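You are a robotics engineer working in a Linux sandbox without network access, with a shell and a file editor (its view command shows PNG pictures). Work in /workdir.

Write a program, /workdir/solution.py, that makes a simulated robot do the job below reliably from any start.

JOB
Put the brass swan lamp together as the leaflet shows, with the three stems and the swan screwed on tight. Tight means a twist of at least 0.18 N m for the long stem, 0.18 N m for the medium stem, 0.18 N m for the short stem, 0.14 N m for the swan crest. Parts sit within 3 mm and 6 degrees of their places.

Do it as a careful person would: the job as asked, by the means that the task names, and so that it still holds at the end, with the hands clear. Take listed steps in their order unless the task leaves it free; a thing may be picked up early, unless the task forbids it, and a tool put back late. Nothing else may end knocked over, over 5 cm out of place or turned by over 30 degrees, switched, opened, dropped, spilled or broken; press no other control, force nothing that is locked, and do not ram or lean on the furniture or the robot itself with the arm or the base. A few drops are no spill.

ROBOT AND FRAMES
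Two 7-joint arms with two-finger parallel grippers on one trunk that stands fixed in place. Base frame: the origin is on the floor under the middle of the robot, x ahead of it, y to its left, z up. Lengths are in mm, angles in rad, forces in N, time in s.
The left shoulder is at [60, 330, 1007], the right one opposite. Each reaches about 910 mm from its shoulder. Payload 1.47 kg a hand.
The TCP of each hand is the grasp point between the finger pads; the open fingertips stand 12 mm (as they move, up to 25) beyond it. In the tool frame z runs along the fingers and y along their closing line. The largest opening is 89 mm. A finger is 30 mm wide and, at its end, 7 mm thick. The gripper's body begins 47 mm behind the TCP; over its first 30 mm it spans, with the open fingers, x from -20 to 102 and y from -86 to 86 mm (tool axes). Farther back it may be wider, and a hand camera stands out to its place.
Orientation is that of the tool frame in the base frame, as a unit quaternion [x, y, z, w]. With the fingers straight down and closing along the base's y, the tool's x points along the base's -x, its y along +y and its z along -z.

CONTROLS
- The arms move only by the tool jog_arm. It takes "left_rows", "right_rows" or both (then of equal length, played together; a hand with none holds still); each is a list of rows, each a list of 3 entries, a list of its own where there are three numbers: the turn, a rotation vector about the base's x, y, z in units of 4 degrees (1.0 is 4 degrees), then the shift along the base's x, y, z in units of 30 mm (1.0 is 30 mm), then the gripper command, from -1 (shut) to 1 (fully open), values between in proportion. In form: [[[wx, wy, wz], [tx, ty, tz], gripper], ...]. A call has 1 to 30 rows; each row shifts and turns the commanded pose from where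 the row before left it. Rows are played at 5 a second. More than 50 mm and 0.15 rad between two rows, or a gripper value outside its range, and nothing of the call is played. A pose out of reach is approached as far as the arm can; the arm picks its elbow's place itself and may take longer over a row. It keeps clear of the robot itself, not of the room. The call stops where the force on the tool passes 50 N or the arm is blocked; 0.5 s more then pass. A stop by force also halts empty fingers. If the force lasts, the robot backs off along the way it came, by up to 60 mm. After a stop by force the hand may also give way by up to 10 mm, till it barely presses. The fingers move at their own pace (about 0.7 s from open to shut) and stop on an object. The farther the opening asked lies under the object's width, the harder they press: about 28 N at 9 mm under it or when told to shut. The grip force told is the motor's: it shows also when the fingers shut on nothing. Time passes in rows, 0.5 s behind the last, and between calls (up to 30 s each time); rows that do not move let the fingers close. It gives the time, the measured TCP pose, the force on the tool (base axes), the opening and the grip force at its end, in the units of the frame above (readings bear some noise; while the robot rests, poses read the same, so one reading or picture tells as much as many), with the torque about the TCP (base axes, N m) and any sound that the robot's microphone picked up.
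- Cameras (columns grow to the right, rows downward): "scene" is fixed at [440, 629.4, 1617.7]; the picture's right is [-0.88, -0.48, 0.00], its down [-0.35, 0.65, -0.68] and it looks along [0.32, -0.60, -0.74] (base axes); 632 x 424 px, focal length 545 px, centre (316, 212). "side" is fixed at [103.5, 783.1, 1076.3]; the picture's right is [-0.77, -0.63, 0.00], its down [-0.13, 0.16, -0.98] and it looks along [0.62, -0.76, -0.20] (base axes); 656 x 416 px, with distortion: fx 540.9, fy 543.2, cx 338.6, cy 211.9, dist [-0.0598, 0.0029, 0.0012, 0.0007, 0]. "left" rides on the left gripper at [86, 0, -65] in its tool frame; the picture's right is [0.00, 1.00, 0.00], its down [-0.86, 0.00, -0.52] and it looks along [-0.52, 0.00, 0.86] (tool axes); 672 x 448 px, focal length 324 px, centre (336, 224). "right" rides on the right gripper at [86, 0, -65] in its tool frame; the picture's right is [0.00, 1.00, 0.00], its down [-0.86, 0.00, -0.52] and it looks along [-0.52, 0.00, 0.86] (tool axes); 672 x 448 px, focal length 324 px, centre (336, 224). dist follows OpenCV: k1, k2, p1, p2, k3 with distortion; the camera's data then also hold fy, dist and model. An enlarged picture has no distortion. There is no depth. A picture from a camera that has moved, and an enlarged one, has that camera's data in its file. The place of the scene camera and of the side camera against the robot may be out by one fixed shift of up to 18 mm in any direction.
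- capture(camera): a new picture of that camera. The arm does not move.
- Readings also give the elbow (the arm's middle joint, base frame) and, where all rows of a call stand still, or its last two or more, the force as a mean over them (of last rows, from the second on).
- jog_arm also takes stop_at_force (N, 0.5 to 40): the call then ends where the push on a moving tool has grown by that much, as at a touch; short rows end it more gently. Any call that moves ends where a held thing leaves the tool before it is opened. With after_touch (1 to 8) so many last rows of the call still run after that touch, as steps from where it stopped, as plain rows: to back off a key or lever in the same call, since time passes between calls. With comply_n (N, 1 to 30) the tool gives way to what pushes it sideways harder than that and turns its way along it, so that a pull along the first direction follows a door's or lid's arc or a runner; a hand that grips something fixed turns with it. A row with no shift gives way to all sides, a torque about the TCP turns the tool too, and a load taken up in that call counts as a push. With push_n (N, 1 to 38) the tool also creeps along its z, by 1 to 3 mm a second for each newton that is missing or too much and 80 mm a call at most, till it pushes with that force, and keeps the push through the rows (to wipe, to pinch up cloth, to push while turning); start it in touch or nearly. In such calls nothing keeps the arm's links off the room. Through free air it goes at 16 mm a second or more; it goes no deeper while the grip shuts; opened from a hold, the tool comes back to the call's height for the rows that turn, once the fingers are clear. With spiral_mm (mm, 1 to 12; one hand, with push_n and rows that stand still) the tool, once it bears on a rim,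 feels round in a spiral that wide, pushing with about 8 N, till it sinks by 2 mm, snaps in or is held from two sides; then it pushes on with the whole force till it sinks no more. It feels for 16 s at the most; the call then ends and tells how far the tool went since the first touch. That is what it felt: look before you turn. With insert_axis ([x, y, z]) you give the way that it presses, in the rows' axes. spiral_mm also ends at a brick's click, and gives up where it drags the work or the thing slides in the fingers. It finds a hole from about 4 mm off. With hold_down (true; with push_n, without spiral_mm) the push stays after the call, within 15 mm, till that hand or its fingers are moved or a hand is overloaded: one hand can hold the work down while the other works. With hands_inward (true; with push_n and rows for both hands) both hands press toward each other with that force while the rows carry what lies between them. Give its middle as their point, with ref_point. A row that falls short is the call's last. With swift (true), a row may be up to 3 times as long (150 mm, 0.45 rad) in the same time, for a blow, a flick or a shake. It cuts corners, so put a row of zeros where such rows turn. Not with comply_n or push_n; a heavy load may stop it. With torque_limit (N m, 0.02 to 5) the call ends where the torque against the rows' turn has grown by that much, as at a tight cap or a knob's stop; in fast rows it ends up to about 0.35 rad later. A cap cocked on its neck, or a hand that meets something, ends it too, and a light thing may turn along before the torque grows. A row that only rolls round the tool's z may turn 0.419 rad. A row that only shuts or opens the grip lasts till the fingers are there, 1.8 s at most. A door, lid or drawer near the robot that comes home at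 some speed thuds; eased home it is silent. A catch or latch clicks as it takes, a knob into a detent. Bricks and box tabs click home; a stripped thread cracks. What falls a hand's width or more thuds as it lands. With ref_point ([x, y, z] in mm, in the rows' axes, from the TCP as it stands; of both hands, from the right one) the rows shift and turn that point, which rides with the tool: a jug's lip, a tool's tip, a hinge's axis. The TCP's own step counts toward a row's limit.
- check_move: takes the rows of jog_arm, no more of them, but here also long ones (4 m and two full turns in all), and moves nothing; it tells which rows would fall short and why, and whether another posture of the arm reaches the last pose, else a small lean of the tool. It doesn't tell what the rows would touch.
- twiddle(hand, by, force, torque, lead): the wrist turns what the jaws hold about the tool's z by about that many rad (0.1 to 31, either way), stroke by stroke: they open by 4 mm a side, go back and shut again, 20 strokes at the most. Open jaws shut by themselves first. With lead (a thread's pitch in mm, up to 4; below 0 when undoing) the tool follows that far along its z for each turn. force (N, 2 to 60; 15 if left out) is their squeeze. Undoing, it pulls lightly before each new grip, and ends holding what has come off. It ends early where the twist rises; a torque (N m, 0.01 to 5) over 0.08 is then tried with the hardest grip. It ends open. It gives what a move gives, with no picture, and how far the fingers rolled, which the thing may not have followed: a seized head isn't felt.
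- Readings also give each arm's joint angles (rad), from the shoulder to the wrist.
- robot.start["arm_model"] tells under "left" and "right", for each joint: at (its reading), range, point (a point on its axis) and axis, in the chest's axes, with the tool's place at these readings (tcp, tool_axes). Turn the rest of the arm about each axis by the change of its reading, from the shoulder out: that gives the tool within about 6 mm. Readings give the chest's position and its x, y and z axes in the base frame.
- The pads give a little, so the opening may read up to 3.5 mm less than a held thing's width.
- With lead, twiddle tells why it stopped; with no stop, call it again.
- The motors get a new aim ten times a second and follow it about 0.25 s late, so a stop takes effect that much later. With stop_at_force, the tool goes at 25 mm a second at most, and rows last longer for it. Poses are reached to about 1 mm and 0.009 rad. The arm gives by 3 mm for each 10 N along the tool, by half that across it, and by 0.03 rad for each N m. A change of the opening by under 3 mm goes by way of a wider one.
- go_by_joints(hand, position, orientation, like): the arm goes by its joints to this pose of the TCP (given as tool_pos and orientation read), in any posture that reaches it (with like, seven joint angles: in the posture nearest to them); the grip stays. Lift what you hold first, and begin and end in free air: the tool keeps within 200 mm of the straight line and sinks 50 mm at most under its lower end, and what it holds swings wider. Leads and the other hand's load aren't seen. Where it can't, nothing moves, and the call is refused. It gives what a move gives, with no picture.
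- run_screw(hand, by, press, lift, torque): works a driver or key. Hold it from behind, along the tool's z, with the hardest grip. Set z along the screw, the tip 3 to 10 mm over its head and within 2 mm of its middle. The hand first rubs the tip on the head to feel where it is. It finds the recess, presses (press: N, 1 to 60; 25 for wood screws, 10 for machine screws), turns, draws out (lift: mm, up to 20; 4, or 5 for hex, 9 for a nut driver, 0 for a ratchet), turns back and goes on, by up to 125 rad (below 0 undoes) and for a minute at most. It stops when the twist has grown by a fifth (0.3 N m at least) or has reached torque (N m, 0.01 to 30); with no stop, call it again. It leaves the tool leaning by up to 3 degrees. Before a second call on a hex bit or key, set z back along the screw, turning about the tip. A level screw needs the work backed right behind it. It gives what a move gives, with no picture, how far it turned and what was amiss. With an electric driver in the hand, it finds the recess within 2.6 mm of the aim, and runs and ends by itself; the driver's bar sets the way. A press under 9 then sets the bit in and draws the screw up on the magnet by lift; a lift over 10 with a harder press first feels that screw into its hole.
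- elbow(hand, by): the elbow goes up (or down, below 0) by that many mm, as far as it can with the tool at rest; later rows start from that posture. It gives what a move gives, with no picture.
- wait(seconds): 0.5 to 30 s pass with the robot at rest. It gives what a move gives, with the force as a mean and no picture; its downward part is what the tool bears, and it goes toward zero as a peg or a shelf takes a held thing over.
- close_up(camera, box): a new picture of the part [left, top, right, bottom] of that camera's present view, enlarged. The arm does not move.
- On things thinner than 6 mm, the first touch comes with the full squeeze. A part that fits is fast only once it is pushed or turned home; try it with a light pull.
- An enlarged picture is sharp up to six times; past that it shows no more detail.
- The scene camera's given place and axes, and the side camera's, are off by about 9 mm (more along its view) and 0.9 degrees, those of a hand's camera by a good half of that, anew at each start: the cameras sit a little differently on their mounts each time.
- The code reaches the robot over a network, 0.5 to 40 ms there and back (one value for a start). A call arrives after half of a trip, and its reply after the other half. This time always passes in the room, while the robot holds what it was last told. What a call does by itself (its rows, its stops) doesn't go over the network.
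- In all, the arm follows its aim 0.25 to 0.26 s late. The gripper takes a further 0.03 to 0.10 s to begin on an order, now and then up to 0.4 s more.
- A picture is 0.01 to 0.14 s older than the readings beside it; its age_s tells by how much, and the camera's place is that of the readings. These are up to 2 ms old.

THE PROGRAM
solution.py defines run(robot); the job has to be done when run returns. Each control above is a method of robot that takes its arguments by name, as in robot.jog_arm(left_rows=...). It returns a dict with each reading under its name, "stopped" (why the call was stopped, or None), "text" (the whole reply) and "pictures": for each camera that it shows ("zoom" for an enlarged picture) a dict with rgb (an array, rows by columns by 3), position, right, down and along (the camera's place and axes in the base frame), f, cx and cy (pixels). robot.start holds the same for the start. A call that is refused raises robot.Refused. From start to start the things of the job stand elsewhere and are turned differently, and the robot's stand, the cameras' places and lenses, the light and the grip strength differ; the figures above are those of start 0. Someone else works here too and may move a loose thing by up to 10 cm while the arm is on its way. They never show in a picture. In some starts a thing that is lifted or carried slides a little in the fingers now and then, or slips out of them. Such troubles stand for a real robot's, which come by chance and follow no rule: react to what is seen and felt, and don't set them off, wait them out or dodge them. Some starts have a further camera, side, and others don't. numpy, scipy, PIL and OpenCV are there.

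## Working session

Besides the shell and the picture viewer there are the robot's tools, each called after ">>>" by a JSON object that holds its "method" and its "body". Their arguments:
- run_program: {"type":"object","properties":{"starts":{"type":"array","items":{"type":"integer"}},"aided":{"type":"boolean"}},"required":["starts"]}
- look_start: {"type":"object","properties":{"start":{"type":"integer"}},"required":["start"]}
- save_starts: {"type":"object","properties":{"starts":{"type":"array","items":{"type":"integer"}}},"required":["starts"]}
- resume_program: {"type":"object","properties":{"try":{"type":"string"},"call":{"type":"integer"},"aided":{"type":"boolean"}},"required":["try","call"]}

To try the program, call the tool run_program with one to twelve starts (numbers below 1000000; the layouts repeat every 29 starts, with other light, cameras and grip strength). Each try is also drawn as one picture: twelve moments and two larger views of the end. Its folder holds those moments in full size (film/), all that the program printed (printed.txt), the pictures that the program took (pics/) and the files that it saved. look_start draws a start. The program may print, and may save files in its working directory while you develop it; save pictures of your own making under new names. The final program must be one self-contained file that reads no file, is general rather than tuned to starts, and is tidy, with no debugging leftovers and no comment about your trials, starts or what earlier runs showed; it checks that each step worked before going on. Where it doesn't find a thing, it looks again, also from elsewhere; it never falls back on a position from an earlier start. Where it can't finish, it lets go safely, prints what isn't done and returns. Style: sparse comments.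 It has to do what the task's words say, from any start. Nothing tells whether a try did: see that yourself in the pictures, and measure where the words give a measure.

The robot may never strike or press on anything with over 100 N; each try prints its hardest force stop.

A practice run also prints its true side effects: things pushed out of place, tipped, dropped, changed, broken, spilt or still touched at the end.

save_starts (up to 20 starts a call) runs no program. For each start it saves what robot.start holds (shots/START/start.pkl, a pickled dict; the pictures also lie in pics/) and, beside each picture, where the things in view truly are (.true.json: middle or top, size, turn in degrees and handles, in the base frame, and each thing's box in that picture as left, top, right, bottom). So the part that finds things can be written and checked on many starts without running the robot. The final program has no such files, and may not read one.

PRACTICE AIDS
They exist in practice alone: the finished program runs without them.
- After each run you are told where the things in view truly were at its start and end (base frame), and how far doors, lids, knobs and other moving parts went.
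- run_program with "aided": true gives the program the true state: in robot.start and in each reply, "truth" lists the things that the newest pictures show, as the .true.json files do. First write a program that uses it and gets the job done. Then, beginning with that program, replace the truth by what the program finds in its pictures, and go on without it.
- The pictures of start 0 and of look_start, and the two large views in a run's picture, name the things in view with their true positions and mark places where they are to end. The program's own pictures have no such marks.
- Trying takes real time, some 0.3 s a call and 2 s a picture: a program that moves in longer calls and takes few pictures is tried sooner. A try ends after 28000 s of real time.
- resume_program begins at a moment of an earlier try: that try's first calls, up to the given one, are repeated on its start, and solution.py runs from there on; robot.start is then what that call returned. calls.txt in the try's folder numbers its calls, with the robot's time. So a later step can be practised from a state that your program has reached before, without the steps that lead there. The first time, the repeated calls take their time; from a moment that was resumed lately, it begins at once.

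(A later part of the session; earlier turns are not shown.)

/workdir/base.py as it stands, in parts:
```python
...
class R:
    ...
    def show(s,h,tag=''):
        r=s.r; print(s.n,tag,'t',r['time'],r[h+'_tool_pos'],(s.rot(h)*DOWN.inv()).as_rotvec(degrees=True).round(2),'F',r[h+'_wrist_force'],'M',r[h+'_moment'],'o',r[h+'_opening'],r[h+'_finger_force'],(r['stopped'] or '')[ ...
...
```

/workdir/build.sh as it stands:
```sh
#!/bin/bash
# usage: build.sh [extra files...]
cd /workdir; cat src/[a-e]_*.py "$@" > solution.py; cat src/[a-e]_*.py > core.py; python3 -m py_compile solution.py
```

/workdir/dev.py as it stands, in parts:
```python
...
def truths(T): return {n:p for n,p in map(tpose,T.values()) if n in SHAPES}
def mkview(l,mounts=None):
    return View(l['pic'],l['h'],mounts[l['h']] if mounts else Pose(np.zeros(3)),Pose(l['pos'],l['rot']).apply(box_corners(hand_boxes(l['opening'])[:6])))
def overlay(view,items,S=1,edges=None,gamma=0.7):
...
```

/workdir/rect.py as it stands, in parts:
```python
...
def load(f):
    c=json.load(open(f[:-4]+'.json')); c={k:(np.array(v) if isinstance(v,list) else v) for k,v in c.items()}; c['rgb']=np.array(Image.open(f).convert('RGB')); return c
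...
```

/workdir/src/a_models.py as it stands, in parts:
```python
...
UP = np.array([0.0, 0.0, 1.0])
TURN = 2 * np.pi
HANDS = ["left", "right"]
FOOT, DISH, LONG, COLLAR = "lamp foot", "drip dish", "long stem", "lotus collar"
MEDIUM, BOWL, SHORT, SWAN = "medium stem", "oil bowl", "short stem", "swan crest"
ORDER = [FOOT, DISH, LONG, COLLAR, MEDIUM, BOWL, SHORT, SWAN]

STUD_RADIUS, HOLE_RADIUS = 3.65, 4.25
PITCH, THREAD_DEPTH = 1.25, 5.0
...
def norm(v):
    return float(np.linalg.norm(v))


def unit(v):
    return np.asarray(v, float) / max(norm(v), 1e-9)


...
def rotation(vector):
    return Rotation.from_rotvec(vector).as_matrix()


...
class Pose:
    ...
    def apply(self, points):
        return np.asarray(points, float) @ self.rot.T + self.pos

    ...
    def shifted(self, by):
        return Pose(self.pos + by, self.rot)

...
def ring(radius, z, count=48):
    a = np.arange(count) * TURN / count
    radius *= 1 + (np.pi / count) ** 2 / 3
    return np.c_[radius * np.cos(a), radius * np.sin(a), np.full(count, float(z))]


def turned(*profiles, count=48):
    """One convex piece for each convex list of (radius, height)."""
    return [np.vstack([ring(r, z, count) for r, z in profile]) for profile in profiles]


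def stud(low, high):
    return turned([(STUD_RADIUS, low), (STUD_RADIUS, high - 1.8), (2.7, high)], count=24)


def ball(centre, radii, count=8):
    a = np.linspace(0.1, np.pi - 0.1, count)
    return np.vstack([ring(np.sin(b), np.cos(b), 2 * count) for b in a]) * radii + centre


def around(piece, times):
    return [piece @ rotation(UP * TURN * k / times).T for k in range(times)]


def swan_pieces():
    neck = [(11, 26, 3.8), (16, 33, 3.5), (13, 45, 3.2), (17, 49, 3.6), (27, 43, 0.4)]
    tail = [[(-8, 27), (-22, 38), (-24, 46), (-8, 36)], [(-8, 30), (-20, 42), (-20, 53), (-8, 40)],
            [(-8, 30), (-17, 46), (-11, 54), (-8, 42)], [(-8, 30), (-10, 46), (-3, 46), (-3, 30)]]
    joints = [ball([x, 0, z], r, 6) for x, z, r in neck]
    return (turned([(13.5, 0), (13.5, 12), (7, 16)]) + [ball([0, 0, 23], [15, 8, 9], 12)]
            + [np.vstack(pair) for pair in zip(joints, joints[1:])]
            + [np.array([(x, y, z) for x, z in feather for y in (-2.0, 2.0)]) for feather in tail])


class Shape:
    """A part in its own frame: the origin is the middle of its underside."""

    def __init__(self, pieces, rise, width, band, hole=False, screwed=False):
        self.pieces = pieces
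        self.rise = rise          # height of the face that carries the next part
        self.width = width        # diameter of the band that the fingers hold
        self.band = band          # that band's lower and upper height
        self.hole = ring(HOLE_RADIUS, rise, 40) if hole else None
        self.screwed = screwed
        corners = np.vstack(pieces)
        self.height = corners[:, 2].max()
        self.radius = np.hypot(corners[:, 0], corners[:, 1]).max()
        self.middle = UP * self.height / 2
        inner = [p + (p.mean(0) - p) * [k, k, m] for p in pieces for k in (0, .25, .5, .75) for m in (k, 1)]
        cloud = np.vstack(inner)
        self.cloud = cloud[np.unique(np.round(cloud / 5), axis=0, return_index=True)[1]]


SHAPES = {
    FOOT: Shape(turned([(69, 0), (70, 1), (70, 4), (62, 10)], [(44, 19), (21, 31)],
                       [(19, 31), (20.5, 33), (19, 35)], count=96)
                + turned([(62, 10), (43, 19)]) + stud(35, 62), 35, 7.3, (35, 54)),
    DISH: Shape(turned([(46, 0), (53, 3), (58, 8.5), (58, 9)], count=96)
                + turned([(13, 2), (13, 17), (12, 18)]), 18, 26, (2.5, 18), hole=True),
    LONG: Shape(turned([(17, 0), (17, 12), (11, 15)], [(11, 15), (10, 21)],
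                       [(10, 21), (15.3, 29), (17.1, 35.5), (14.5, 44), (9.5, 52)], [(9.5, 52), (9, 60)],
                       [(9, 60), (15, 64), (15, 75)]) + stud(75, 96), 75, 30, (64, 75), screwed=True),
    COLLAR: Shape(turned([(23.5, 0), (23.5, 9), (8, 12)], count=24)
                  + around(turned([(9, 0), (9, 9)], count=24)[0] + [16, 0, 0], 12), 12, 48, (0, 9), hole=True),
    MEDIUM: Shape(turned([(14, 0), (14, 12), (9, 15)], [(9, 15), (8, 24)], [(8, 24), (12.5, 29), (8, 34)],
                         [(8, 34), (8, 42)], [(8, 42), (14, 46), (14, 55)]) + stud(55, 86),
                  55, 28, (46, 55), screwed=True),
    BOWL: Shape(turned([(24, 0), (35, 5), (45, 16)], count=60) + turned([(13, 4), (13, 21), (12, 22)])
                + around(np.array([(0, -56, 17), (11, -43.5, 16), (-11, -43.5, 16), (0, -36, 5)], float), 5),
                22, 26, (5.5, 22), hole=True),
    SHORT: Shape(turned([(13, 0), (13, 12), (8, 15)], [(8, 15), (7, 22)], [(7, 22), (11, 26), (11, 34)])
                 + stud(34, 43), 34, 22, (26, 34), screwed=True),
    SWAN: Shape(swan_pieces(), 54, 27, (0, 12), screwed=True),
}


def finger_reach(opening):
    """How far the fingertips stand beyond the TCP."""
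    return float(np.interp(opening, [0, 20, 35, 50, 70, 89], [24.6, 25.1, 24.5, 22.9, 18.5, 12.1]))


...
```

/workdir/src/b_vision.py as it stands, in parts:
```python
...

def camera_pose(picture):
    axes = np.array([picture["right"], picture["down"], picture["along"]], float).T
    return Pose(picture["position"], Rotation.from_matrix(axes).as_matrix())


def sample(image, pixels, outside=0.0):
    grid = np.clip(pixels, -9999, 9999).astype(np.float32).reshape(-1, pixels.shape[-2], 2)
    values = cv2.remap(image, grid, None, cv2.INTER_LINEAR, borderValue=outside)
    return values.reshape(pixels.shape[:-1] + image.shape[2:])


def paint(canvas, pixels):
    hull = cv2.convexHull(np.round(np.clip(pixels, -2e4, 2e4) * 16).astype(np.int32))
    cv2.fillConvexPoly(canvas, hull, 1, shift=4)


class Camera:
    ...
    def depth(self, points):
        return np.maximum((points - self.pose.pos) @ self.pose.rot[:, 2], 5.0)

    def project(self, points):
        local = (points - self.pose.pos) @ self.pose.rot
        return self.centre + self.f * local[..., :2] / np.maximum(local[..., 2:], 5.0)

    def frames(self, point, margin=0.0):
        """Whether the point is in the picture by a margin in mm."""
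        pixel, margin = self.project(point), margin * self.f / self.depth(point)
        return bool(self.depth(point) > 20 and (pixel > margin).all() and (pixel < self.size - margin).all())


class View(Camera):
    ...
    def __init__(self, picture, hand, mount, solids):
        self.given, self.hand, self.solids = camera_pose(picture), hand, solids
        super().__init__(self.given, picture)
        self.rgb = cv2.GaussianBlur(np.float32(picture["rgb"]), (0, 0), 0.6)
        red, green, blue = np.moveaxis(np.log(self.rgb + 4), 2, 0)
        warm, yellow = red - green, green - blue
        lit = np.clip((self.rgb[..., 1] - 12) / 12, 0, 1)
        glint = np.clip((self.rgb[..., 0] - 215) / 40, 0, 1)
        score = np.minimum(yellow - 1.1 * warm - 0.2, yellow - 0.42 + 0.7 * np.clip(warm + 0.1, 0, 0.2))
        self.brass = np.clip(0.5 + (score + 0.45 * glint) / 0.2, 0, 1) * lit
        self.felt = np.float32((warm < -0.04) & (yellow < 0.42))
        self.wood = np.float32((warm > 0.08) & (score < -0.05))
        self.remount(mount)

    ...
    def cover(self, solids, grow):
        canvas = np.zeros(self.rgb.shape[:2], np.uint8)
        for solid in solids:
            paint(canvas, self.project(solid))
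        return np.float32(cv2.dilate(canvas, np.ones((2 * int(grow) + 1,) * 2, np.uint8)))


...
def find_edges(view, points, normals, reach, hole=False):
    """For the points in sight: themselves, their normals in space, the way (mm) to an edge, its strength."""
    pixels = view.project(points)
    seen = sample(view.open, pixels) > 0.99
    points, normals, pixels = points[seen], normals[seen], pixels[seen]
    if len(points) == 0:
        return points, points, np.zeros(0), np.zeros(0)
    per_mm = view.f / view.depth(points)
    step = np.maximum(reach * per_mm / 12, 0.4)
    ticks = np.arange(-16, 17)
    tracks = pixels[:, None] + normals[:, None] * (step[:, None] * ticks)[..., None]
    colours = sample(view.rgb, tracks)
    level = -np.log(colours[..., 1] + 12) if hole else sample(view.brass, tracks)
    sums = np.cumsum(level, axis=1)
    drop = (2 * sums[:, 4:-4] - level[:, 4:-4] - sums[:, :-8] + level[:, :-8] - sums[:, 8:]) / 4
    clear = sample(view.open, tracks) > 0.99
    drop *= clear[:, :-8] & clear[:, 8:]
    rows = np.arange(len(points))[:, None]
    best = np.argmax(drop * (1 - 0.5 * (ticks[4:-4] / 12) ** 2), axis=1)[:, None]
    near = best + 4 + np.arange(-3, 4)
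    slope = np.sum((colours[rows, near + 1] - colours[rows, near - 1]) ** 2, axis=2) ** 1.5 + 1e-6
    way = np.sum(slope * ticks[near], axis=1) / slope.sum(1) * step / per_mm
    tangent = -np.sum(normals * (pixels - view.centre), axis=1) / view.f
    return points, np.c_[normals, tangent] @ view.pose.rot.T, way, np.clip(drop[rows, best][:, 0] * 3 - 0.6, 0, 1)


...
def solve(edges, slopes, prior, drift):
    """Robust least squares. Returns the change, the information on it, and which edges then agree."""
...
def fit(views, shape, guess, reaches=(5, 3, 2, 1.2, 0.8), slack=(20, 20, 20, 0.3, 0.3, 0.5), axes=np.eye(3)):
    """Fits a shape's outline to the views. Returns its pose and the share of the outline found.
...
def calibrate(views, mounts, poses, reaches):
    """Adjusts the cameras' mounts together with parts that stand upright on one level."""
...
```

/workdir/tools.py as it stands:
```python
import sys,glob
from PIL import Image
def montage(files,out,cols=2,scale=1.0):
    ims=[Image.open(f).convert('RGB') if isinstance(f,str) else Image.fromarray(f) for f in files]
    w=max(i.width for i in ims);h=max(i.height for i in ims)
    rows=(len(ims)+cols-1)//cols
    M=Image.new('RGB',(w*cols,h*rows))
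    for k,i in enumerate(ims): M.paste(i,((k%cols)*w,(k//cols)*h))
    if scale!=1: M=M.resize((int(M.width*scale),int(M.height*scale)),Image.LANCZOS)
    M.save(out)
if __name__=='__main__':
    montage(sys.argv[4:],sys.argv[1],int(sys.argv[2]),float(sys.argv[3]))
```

View /workdir/tmp/a.png

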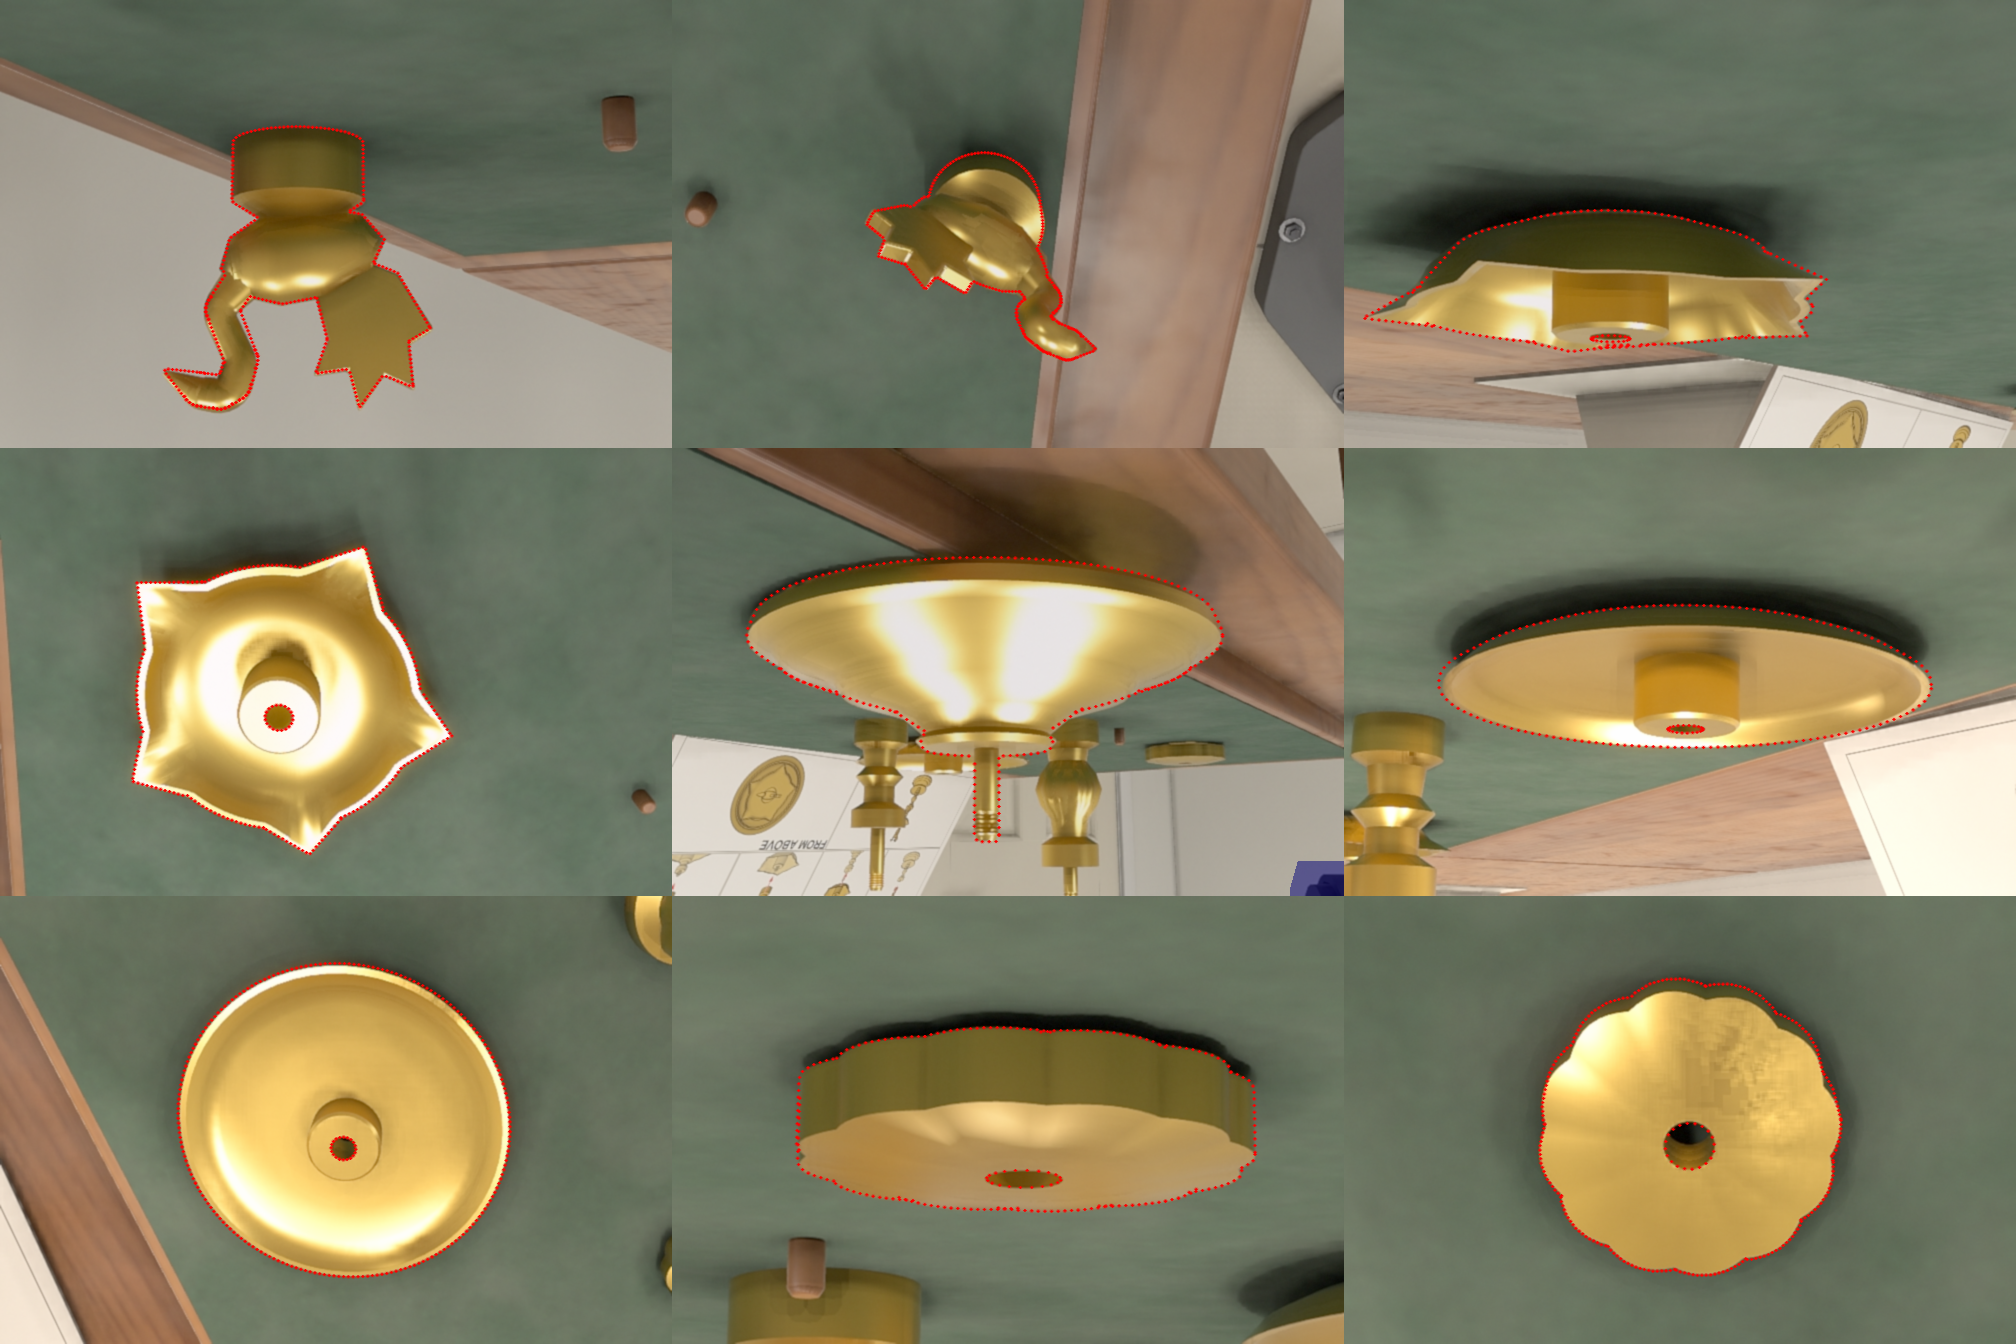

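```bash
cd /workdir && python3 - <<'E'
s=open('src/a_models.py').read()
i=s.index('def swan_pieces'); j=s.index('class Shape')
s=s[:i]+'''def swan_pieces():
    neck = [(10.5, 27), (15, 34), (11, 44), (12.3, 48.7), (15, 50.3), (19, 49.7)]
    body = [(-17.5, -3), (-15, 2.3), (-3.8, 8.7), (3, 10), (9.5, 8.5), (15.3, 3), (13.7, -3.3), (8, -7.5),
            (-3, -10), (-13, -8.2)]
    tail = [[(-26.3, 38), (-20, 27), (-12, 23.8), (-3.8, 31.5), (-6, 40), (-17, 43.4)],
            [(-22.7, 49.3), (-21.6, 35), (-10, 44.2)], [(-12.3, 53.3), (-20, 43), (-9, 41)],
            [(-3.7, 46.6), (-16, 45.1), (-7.5, 35.7)]]
    joints = [ball([x, 0, z], 3.25) for x, z in neck] + [ball([25.6, 0, 46.1], 0.4)]
    slices = np.linspace(-1.4, 1.4, 9)
    return (turned([(13.4, 0), (13.4, 12), (7, 16)])
            + [np.array([(x * np.cos(a), 7.5 * np.sin(a), 23 + z * np.cos(a)) for x, z in body for a in slices])]
            + [np.vstack(pair) for pair in zip(joints, joints[1:])]
            + [np.array([(x, y, z) for x, z in feather for y in (-1.6, 1.6)]) for feather in tail])


'''+s[j:]
s=s.replace('''def ball(centre, radii, count=8):
    a = np.linspace(0.1, np.pi - 0.1, count)
    return np.vstack([ring(np.sin(b), np.cos(b), 2 * count) for b in a]) * radii + centre''','''def ball(centre, radius):
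    return np.vstack([ring(np.sin(a), np.cos(a), 14) for a in np.linspace(0.1, np.pi - 0.1, 8)]) * radius + centre''')
i=s.index('SHAPES = {'); j=s.index('def finger_reach')
s=s[:i]+'''SHAPES = {
    FOOT: Shape(turned([(69, 0), (70.3, 5), (62, 11)], [(62, 11), (30, 22)], count=96)
                + turned([(30, 22), (18, 30)], [(18, 30), (20, 33), (19, 35)]) + stud(35, 62), 35, 7.2, (35, 54)),
    DISH: Shape(turned([(45, 2.2), (53, 6), (58.4, 10), (58.4, 10.6)], count=96)
                + turned([(13, 0), (13, 17), (12, 18)]), 18, 26, (2.5, 18), hole=True),
    LONG: Shape(turned([(17, 0), (17, 12), (11, 15)], [(11, 15), (10, 21)],
                       [(10, 21), (15.7, 29), (17.3, 35.5), (14.8, 44), (9.5, 52)], [(9.5, 52), (9, 60)],
                       [(9, 60), (15, 64), (15, 75)]) + stud(75, 96), 75, 30, (64, 75), screwed=True),
    COLLAR: Shape(turned([(8, 0), (23.5, 2), (23.5, 10), (8, 12)], count=24)
                  + around(turned([(11.2, 2), (11.2, 10)], count=24)[0] + [15.25, 0, 0], 12),
                  12, 48, (0, 10), hole=True),
    MEDIUM: Shape(turned([(14, 0), (14, 12), (9, 15)], [(9, 15), (8, 24)], [(8, 24), (12.5, 29), (8, 34)],
                         [(8, 34), (8, 42)], [(8, 42), (14, 46), (14, 55)]) + stud(55, 86),
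                  55, 28, (46, 55), screwed=True),
    BOWL: Shape(turned([(24, 0), (34.7, 4), (44.5, 16.3)], count=60) + turned([(13, 4), (13, 21), (12, 22)])
                + around(np.array([(0, -56, 16.5), (13.2, -43, 16.3), (-13.2, -43, 16.3), (0, -35, 5)]), 5),
                22, 26, (5.5, 22), hole=True),
    SHORT: Shape(turned([(13, 0), (13, 12), (8, 15)], [(8, 15), (7, 22)], [(7, 22), (11, 26), (11, 34)])
                 + stud(34, 43), 34, 22, (26, 34), screwed=True),
    SWAN: Shape(swan_pieces(), 54, 27, (0, 12), screwed=True),
}


'''+s[j:]
s=s.replace('STUD_RADIUS, HOLE_RADIUS = 3.65, 4.25','STUD_RADIUS, HOLE_RADIUS = 3.6, 4.35')
open('src/a_models.py','w').write(s)
E
./build.sh
cat > tmp/lay.py <<'E'
from dev import *
import glob,json
LAY={}
for s in range(29):
    T={}
    for f in glob.glob(f'shots/{s}/**/*.true.json',recursive=True):
        j=json.load(open(f))
        for t in (j if isinstance(j,list) else j['things']): T[t['name']]=t
    LAY[s]=T
    P=truths(T); b=T['green felt board']
    d=lambda p:'%3d/%3d'%(norm(p[:2]-[60,330]),norm(p[:2]-[60,-330]))
    print('%2d'%s,'B',b['centre'][:2],'F',P[FOOT].pos[:2],' '.join(n[:2]+' '+(d(P[n].pos) if n in P else '   ?   ') for n in ORDER))
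pickle.dump(LAY,open('tmp/layouts.pkl','wb'))
print({k for T in LAY.values() for k in T})
E
./py tmp/lay.py
```

```text
 0 B [685.0, -29.0] F [559. -68.] la 638/563 dr 712/841 lo 611/714 lo 562/796 me 707/747 oi 877/692 sh 960/723 sw 792/491
 1 B [528.0, 94.0] F [402. 132.] la 395/574 dr 541/808 lo 578/573 lo 406/805 me 522/525 oi 675/572 sh 798/467 sw 809/598
 2 B [569.0, -188.0] F [ 450. -202.] la 659/410 dr 668/659 lo 582/490 lo 506/604 me 1026/669 oi 907/569 sh 788/374 sw 834/578
 3 B [581.0, -71.0] F [664. -59.] la 718/662 dr 624/731 lo 537/748 lo 467/693 me 854/498 oi 828/586 sh 609/500 sw 968/575
 4 B [562.0, 20.0] F [655.  26.] la 668/693 dr 585/778 lo 612/871 lo 438/760 me 450/581 oi 749/580 sh 740/363 sw 669/361
 5 B [631.0, 72.0] F [631.  74.] la 625/699 dr 647/865 lo 458/750 lo 511/845 me 692/577 oi 769/658 sh 653/601 sw 600/491
 6 B [590.0, -184.0] F [ 648. -224.] la 807/597 dr 686/681 lo 547/568 lo 524/624 me 534/480 oi 916/587 sh 635/473 sw 723/439
 7 B [624.0, 1.0] F [704.  18.] la 715/732 dr 636/805 lo 492/605 lo 484/766 me 563/632 oi 816/649 sh 863/507 sw 820/560
 8 B [674.0, 74.0] F [546. 106.] la 535/652 dr 691/899 lo 807/861 lo 556/876 me 647/556 oi 802/698 sh 657/625 sw 893/684
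 9 B [612.0, -48.0] F [701. -37.] la 738/704 dr 652/772 lo 651/552 lo 499/737 me 575/543 oi 833/614 sh 850/498 sw 723/448
10 B [619.0, -41.0] F [ 496. -112.] la 620/487 dr 645/776 lo 525/554 lo 490/733 me 945/559 oi 839/634 sh 972/692 sw 759/462
11 B [614.0, 128.0] F [515. 213.] la 469/708 dr 613/886 lo 462/903 lo 479/866 me 788/762 oi 732/676 sh 883/657 sw 542/603
12 B [568.0, -35.0] F [637.   0.] la 664/664 dr 608/747 lo 571/460 lo 457/722 me 794/696 oi 791/571 sh 572/551 sw 763/385
13 B [521.0, 79.0] F [571.  79.] la 569/654 dr 530/789 lo 593/564 lo 392/784 me 471/435 oi 682/565 sh 742/441 sw 616/327
14 B [537.0, 123.0] F [491. 113.] la 482/618 dr 540/832 lo 632/800 lo 408/827 me 657/711 oi 668/600 sh 500/367 sw 543/328
15 B [694.0, -64.0] F [596. -12.] la 635/623 dr 729/828 lo 658/862 lo 575/775 me 795/517 oi 907/700 sh 1015/673 sw 804/666
16 B [561.0, 27.0] F [445. 113.] la 441/586 dr 583/781 lo 534/422 lo 437/764 me 742/470 oi 744/581 sh 862/488 sw 648/354
17 B [625.0, -165.0] F [ 511. -151.] la 659/485 dr 705/719 lo 501/590 lo 545/661 me 895/456 oi 925/623 sh 812/668 sw 1088/654
18 B [623.0, 10.0] F [599.  -1.] la 632/631 dr 648/817 lo 610/451 lo 503/790 me 881/717 oi 801/634 sh 927/649 sw 789/798
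19 B [674.0, 55.0] F [652.  85.] la 640/722 dr 695/889 lo 520/789 lo 559/864 me 664/548 oi 811/691 sh 932/676 sw 583/538
20 B [541.0, 51.0] F [591.  52.] la 599/654 dr 551/781 lo 436/577 lo 407/766 me 860/622 oi 717/576 sh 640/425 sw 703/367Traceback (most recent call last):
  File "/workdir/tmp/lay.py", line 10, in <module>
    P=truths(T); b=T['green felt board']
                   ~^^^^^^^^^^^^^^^^^^^^
KeyError: 'green felt board'
```

```bash
cd /workdir && sed -i "s/b=T\['green felt board'\]/b=T.get('green felt board',{'centre':[0,0]})/" tmp/lay.py && ./py tmp/lay.py | tail -8; cat > tmp/m.py <<'E'
from dev import *
ims=[]
for s,idx in ((14,(1,3,9,10,12)),(24,(2,5,8)),(13,(2,))):
    L=pickle.load(open(f'runs/009_start{s}/log.pkl','rb'))
    for i in idx:
        v=mkview(L[i]); ims+=[L[i]['pic']['rgb'],(np.dstack([v.brass*255+v.wood*70,v.brass*255+v.felt*60,(1-v.open)*150]).clip(0,255)).astype(np.uint8)]
montage(ims[:16],'tmp/a.png',4,0.72)
E
./py tmp/m.py
```

```text
22 B [663.0, -81.0] F [684. -71.] la 741/675 dr 709/795 lo 791/888 lo 553/745 me 566/570 oi 894/663 sh 753/549 sw 909/508
23 B [621.0, -4.0] F [656. -41.] la 702/662 dr 649/808 lo 489/653 lo 501/778 me 800/783 oi 809/630 sh 614/487 sw 950/656
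24 B [614.0, 30.0] F [625.  64.] la 624/688 dr 627/819 lo 467/593 lo 481/791 me 824/560 oi 786/639 sh 540/548 sw 799/776
25 B [574.0, -54.0] F [615. -90.] la 696/604 dr 619/739 lo 565/493 lo 465/710 me 722/415 oi 808/574 sh 789/467 sw 929/634
26 B [667.0, 39.0] F [586.   3.] la 619/622 dr 679/866 lo 473/808 lo 534/831 me 485/659 oi 823/691 sh 796/599 sw 894/610
27 B [594.0, 87.0] F [494.   9.] la 539/550 dr 603/845 lo 544/897 lo 466/830 me 753/759 oi 734/633 sh 611/732 sw 677/394
28 B [617.0, 67.0] F [645.  49.] la 648/697 dr 624/846 lo 511/794 lo 483/822 me 538/742 oi 766/653 sh 563/554 sw 633/444
{'green felt board', 'lamp foot', 'medium stem', 'drip dish', 'five-spout oil bowl', 'lotus collar', 'short stem', 'swan crest', 'long stem'}
```

View /workdir/tmp/a.png

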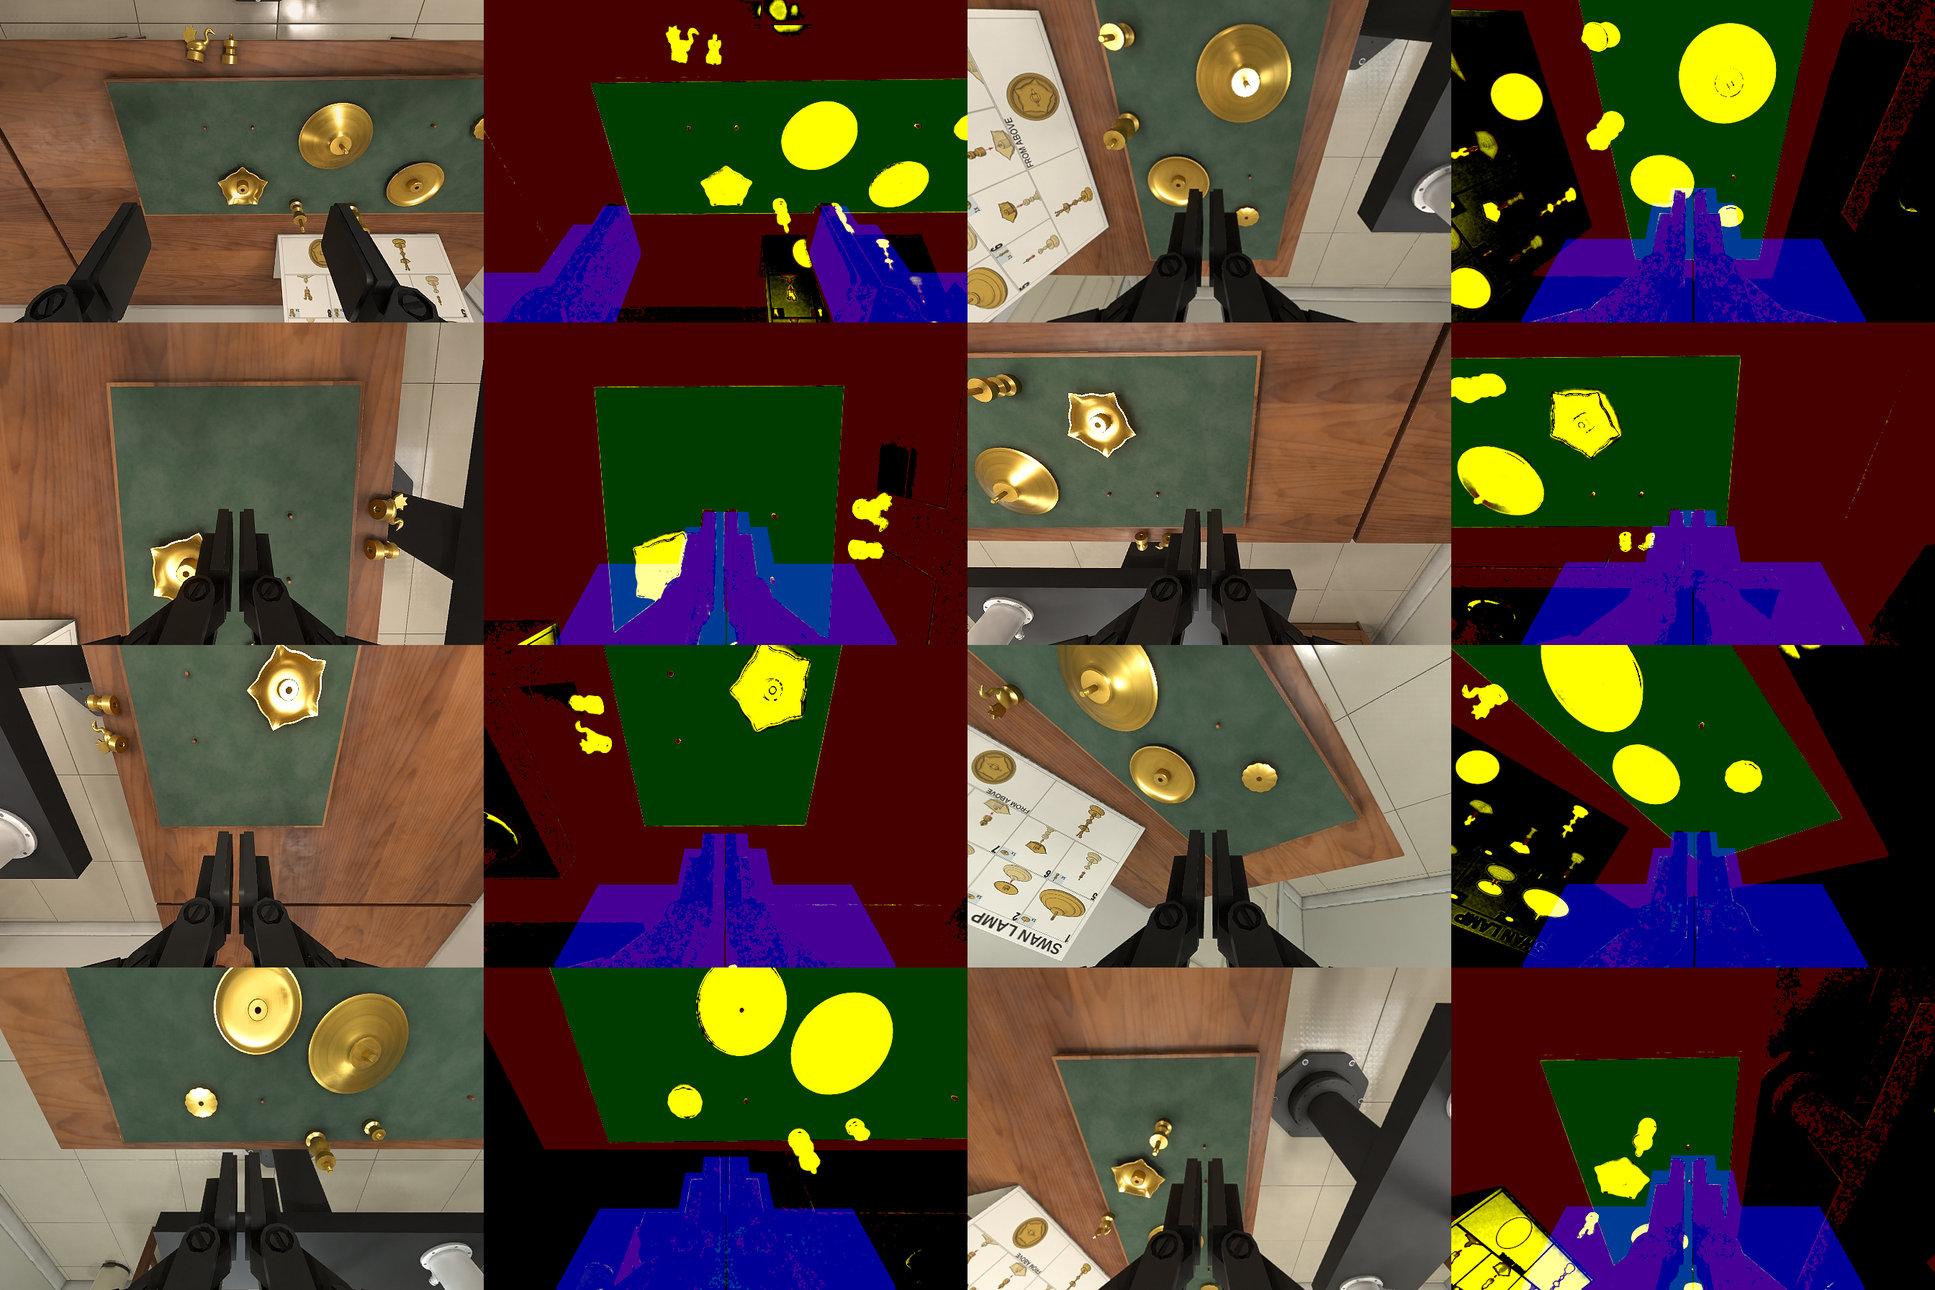

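```bash
cd /workdir && python3 - <<'E'
s=open('src/b_vision.py').read()
s=s.replace("self.wood = np.float32((warm > 0.08) & (score < -0.05))","self.wood = np.float32((warm > 0.2) & (score < -0.05))")
s=s.replace('''    def frames(self''','''    def ray(self, pixel):
        return unit(self.pose.rot @ np.r_[(pixel - self.centre) / self.f, 1])

    def frames(self''')
s=s.replace("way = np.sum(slope * ticks[near], axis=1) / slope.sum(1) * step / per_mm","way = (np.sum(slope * ticks[near], axis=1) / slope.sum(1) * step + (GLOW if hole else -GLOW)) / per_mm")
s=s.replace('''def camera_pose''','''GLOW = 0.3  # pixels by which bright brass looks wider than it is


def camera_pose''')
s+='''

class Blob:
    """A patch of brass in a view."""

    def __init__(self, view, contour):
        self.view, self.contour = view, contour[:, 0]
        moments = cv2.moments(contour)
        self.area = moments["m00"]
        self.centre = np.array([moments["m10"], moments["m01"]]) / self.area
        self.ray = view.ray(self.centre)

    def size(self, point):
        """The diameter of a disc that would look as large at this point."""
        slant = self.ray @ self.view.pose.rot[:, 2]
        return 2 * np.sqrt(self.area * slant / np.pi) * self.view.depth(point) / self.view.f

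    def miss(self, point):
        return norm(np.cross(point - self.view.pose.pos, self.ray))

    def compare(self, pieces):
        """The overlap with a silhouette laid middle on middle, and the shift in pixels that this takes."""
        scale = 30 / np.sqrt(self.area)
        model, patch = np.zeros((2, 128, 128), np.uint8)
        for piece in pieces:
            paint(model, (self.view.project(piece) - self.centre) * scale + 64)
        moments = cv2.moments(model)
        middle = np.array([moments["m10"], moments["m01"]]) / max(moments["m00"], 1)
        cv2.fillPoly(patch, [np.int32(((self.contour - self.centre) * scale + middle) * 16)], 1, shift=4)
        return np.count_nonzero(model & patch) / np.count_nonzero(model | patch), (64 - middle) / scale


def find_blobs(view, known):
    """Patches of brass on felt or wood that the known solids do not explain."""
    free = view.open * (1 - view.cover(known, 2))
    mask = cv2.morphologyEx(np.uint8(view.brass * free > 0.5), cv2.MORPH_CLOSE, np.ones((3, 3), np.uint8))
    mask = cv2.morphologyEx(mask, cv2.MORPH_OPEN, cv2.getStructuringElement(cv2.MORPH_CROSS, (3, 3)))
    blobs = []
    for contour in cv2.findContours(mask, cv2.RETR_EXTERNAL, cv2.CHAIN_APPROX_NONE)[0]:
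        if cv2.contourArea(contour) > 120:
            blob = Blob(view, contour)
            spokes = blob.contour - blob.centre
            fringe = blob.contour + 5 * spokes / (np.linalg.norm(spokes, axis=1, keepdims=True) + 1e-6)
            if sample(free, fringe).mean() > 0.65 and sample(view.felt + view.wood, fringe).mean() > 0.25:
                blobs.append(blob)
    return blobs


def crossing(blobs, rays):
    across = [np.eye(3) - np.outer(ray, ray) for ray in rays]
    return np.linalg.solve(sum(across) + 1e-9 * np.eye(3), sum(a @ b.view.pose.pos for a, b in zip(across, blobs)))


def group_blobs(blobs, tolerance):
    """Groups of blobs from different views whose rays meet near the table."""
    groups = []
    for a, b in itertools.combinations(blobs, 2):
        if a.view is b.view or a.ray @ b.ray > 0.98:
            continue
        point = crossing([a, b], [a.ray, b.ray])
        if a.miss(point) < tolerance and 650 < point[2] < 900 and 0.7 < a.size(point) / b.size(point) < 1.4:
            near = [c for c in blobs if c.miss(point) < tolerance and 0.65 < c.size(point) / a.size(point) < 1.5]
            groups.append((sum(1.5 - c.miss(point) / tolerance for c in near), near))
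    taken, chosen = set(), []
    for _, near in sorted(groups, key=lambda group: -group[0]):
        fresh = [blob for blob in near if blob not in taken]
        if len(fresh) > 1 and 2 * len(fresh) > len(near):
            taken.update(fresh)
            chosen.append(sorted(fresh, key=lambda blob: -blob.area)[:5])
    return chosen


def resting_ways(name):
    period, count = {SWAN: (TURN, 16), BOWL: (TURN / 5, 6), COLLAR: (TURN / 12, 3)}.get(name, (TURN, 1))
    ways = [rotation(UP * period * k / count) for k in range(count)]
    if SHAPES[name].screwed:
        droop, rolls = (0.2, (-np.pi / 2, np.pi / 2)) if name == SWAN else (0.03, (0.0,))
        ways += [rotation(UP * TURN * k / 20) @ rotation([0, np.pi / 2 + droop, 0]) @ rotation(UP * roll)
                 for k in range(20) for roll in rolls]
    return ways


def guesses(blobs, names):
    """(likeness, name, pose) for each part and way of resting that might explain the blobs, best first."""
    point = crossing(blobs, [blob.ray for blob in blobs])
    size = np.median([blob.size(point) for blob in blobs])
    found = []
    for name in names:
        shape = SHAPES[name]
        if 0.9 * shape.radius < size < max(2.5 * shape.radius, 0.9 * shape.height):
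            for rot in resting_ways(name):
                pose = Pose(point - rot @ shape.middle, rot)
                pieces = [pose.apply(piece) for piece in shape.pieces]
                overlaps, shifts = zip(*(blob.compare(pieces) for blob in blobs))
                best = np.argsort(overlaps)[::-1][:max(2, len(blobs) - 1)]
                rays = [blobs[k].view.ray(blobs[k].view.project(point) + shifts[k]) for k in best]
                middle = crossing([blobs[k] for k in best], rays)
                found.append((float(np.mean([overlaps[k] for k in best])), name, pose.shifted(middle - point)))
    return sorted(found, key=lambda guess: -guess[0])


def detect(views, names, known=(), rough=False):
    """The poses of those of the named parts that the views show. rough is for uncalibrated cameras."""
    blobs = [blob for view in views for blob in find_blobs(view, known)]
    scored = []
    for spot, group in enumerate(group_blobs(blobs, 18 if rough else 11)):
        for likeness, name, pose in guesses(group, names)[:5]:
            support = 1.0
            if not rough and likeness > 0.55:
                pose, support = fit(views, SHAPES[name], pose, (9, 6, 4, 2.5, 1.5))
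            if likeness > (0.75 if rough else 0.55) and support > 0.5:
                scored.append((likeness + support, spot, name, pose))
    found, used = {}, set()
    for _, spot, name, pose in sorted(scored, key=lambda entry: -entry[0]):
        if name not in found and spot not in used and all(norm(pose.pos - p.pos) > 20 for p in found.values()):
            found[name] = pose
            used.add(spot)
    detect.scored = scored
    return found
'''
open('src/b_vision.py','w').write(s)
E
cat > tmp/d1.py <<'E'
from dev import *
for s in (0,13,14,24):
    L=pickle.load(open(f'runs/009_start{s}/log.pkl','rb'))
    T=truths(L[-1]['truth'])
    mounts={h:Pose(np.zeros(3)) for h in HANDS}
    t=time.time()
    V=[mkview(l) for l in L if l['tag']=='survey']
    P=detect(V,ORDER,rough=True)
    print(s,time.time()-t)
    for n in P: print('  rough',n,P[n].pos-T[n].pos,round(P[n].tilt,2),[(round(e[0]-1,2),e[1]) for e in detect.scored if e[2]==n][:3])
    z=np.median([p.pos[2] for p in P.values() if p.tilt<.1])
    U={n:Pose([*p.pos[:2],z],p.rot) for n,p in P.items() if p.tilt<.1}
    r=calibrate(V,mounts,U,(14,10,7,5,3,2,1.5,1.5)); print(r[0],U[FOOT].pos[2])
    P=detect(V,ORDER)
    print(time.time()-t)
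    for n in P: print('  fine',n,P[n].pos-T[n].pos,round(P[n].tilt,2),[(round(e[0],2),e[1]) for e in detect.scored if e[2]==n][:6])
    if s==14: 
        print(P[SWAN].rot,L[-1]['truth'][SWAN],L[-1]['truth'][SHORT]); montage([overlay(V[i],[(SHAPES[n],P[n]) for n in P]) for i in (1,9,10,12)],'tmp/a.png',2,1.3)
E
./build.sh; ./py tmp/d1.py
```

```text
0 1.1508262157440186
  rough drip dish [-5.15 -0.36 -3.12] 0.0 [(0.94, 3)]
  rough short stem [-12.7   -3.76  15.79] 0.0 [(0.92, 5), (0.8, 5), (0.76, 5)]
  rough oil bowl [-2.47 -4.33 13.05] 0.0 [(0.91, 2), (0.91, 2), (0.84, 2)]
  rough lotus collar [-3.02 -1.19  2.4 ] 0.0 [(0.91, 0), (0.91, 0), (0.91, 0)]
  rough swan crest [-2.12  0.78 12.78] 0.0 [(0.89, 4), (0.84, 4)]
  rough long stem [ 0.21 -2.41  0.69] 0.0 [(0.87, 7)]
  rough lamp foot [  1.36  -3.66 -10.97] 0.0 [(0.83, 3), (0.86, 6)]
  rough medium stem [-2.19 -0.58 -2.61] 0.0 [(0.83, 1)]
0.8461179108661123 758.8797893171283
4.761842966079712
  fine short stem [ 0.32 -0.43  0.78] 0.01 [(1.88, 2)]
  fine oil bowl [ 4.95 -0.23  0.83] 0.02 [(1.83, 3), (1.82, 3), (1.77, 3), (1.76, 3)]
  fine medium stem [-1.15  0.24  0.68] 0.0 [(1.82, 4)]
  fine long stem [-1.07  0.1   1.1 ] 0.01 [(1.77, 7)]
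  fine swan crest [-2.34 -0.28  1.19] 0.0 [(1.72, 1), (1.38, 1), (1.52, 1), (1.21, 1)]
  fine lamp foot [-0.93  0.19  0.48] 0.01 [(1.71, 5)]
  fine drip dish [-2.55  0.09  1.12] 0.03 [(1.69, 6)]
  fine lotus collar [-0.81 -0.07  0.49] 0.03 [(1.62, 0), (1.62, 0), (1.61, 0)]
13 1.0165870189666748
  rough drip dish [-2.12 -3.5  15.81] 0.0 [(0.95, 0)]
  rough lotus collar [ 1.96 -5.4   9.26] 0.0 [(0.95, 1), (0.94, 1), (0.94, 1)]
  rough medium stem [3.42 0.78 1.69] 0.0 [(0.9, 6)]
  rough short stem [-5.01 -1.7   5.21] 0.0 [(0.9, 2)]
  rough oil bowl [-0.14  2.11 -4.62] 0.0 [(0.84, 3), (0.84, 3), (0.8, 3)]
  rough swan crest [-2.96 -1.92  1.11] 0.0 [(0.82, 5), (0.78, 5)]
  rough lamp foot [0.91 7.45 7.14] 0.0 [(0.76, 0), (0.79, 4)]
0.87928007023705 759.1186775920905
4.062420129776001
  fine lotus collar [-0.94  0.34  0.67] 0.02 [(1.84, 1), (1.82, 1), (1.84, 1)]
  fine drip dish [0.32 0.02 1.06] 0.01 [(1.84, 0)]
  fine short stem [-0.7  -0.62  1.2 ] 0.01 [(1.84, 2), (1.23, 3)]
  fine medium stem [0.09 0.18 1.28] 0.0 [(1.76, 6)]
  fine lamp foot [ 0.05 -0.52  1.26] 0.01 [(1.73, 5)]
  fine swan crest [-0.57 -1.28  0.98] 0.0 [(1.69, 3), (1.6, 3)]
  fine oil bowl [ 4.53 -0.21  1.31] 0.01 [(1.63, 4), (1.62, 4), (1.58, 4), (1.57, 4)]
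14 1.112501621246338
  rough lotus collar [ 3.71 -1.54  1.  ] 0.0 [(0.95, 7), (0.95, 7), (0.95, 7)]
  rough drip dish [-0.87 -2.59  0.45] 0.0 [(0.95, 0)]
  rough medium stem [-1.34  2.78 -1.34] 0.0 [(0.94, 6)]
  rough long stem [-5.32  1.42  3.08] 0.0 [(0.93, 2)]
  rough oil bowl [ 3.74 -1.42 -4.6 ] 0.0 [(0.9, 3), (0.9, 3), (0.83, 3)]
  rough lamp foot [ 1.78  0.19 -7.35] 0.0 [(0.81, 0), (0.89, 4)]
  rough short stem [24.06  1.48 15.77] 1.6 [(0.87, 1), (0.79, 1), (0.75, 1)]
  rough swan crest [27.88 -6.92 24.82] 1.77 [(0.78, 5)]
0.8651839648544756 759.523247341876
4.543949127197266
  fine medium stem [ 0.48 -0.53  1.58] 0.0 [(1.84, 4)]
  fine lamp foot [ 0.7  -0.16  1.48] 0.0 [(1.83, 7)]
  fine long stem [ 0.18 -0.4   1.32] 0.01 [(1.79, 3)]
  fine drip dish [ 0.27 -0.68  1.96] 0.01 [(1.76, 0)]
  fine lotus collar [0.76 0.34 1.17] 0.03 [(1.72, 6), (1.69, 6), (1.7, 6)]
  fine short stem [21.59 -1.06 23.23] 1.68 [(1.71, 1), (1.63, 1), (1.53, 1)]
  fine oil bowl [ 5.48 -0.25  1.19] 0.01 [(1.69, 2), (1.68, 2), (1.62, 2), (1.62, 2)]
  fine swan crest [24.84 -3.45 32.56] 1.91 [(1.63, 5), (1.57, 5)]
[[ 0.17  0.34 -0.93]
 [ 0.98 -0.01  0.18]
 [ 0.05 -0.94 -0.33]] {'name': 'swan crest', 'centre': [329.0, -142.0, 748.0], 'size': [51.0, 27.0, 54.0], 'yaw': 80.0, 'tilt': 110, 'foot_top_z': [725.0, 771.0]} {'name': 'short stem', 'centre': [336.0, -87.0, 752.0], 'size': [26.0, 26.0, 43.0], 'yaw': 89.0, 'tilt': 95, 'foot_top_z': [732.0, 772.0]}
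24 1.0424153804779053
  rough long stem [ 0.54 -1.6  -5.8 ] 0.0 [(0.78, 3), (0.93, 5)]
  rough short stem [ 1.25 -0.41 -3.68] 0.0 [(0.92, 6), (0.75, 6)]
  rough lotus collar [ 1.54  2.18 -8.9 ] 0.0 [(0.9, 0), (0.9, 0), (0.89, 0)]
  rough oil bowl [ 6.   -0.03 -5.62] 0.0 [(0.89, 1), (0.88, 1), (0.82, 1)]
  rough lamp foot [ 52.43 146.68  -2.12] 0.0 [(0.89, 2), (0.82, 4)]
  rough medium stem [ 1.33  0.25 -4.1 ] 0.0 [(0.89, 3)]
  rough swan crest [-5.2  -1.09 -1.27] 0.0 [(0.83, 7), (0.77, 7), (0.76, 7)]
0.7634384214107507 757.7267754993168
4.4765541553497314
  fine short stem [ 0.61  0.6  -0.46] 0.0 [(1.91, 6), (1.24, 7)]
  fine long stem [ 0.1   0.37 -0.54] 0.01 [(1.86, 4)]
  fine lotus collar [ 0.91  0.23 -0.21] 0.01 [(1.84, 1), (1.84, 1), (1.84, 1)]
  fine medium stem [ 0.57  0.31 -0.19] 0.0 [(1.82, 3)]
  fine drip dish [ 1.12 -0.03 -0.69] 0.01 [(1.81, 2)]
  fine lamp foot [-0.01  0.29 -0.49] 0.0 [(1.76, 5)]
  fine oil bowl [ 5.97  0.09 -0.77] 0.02 [(1.75, 0), (1.74, 0), (1.67, 0), (1.67, 0)]
  fine swan crest [-1.47 -0.74  0.12] 0.01 [(1.67, 7), (1.28, 7), (1.59, 7), (1.22, 7)]
```

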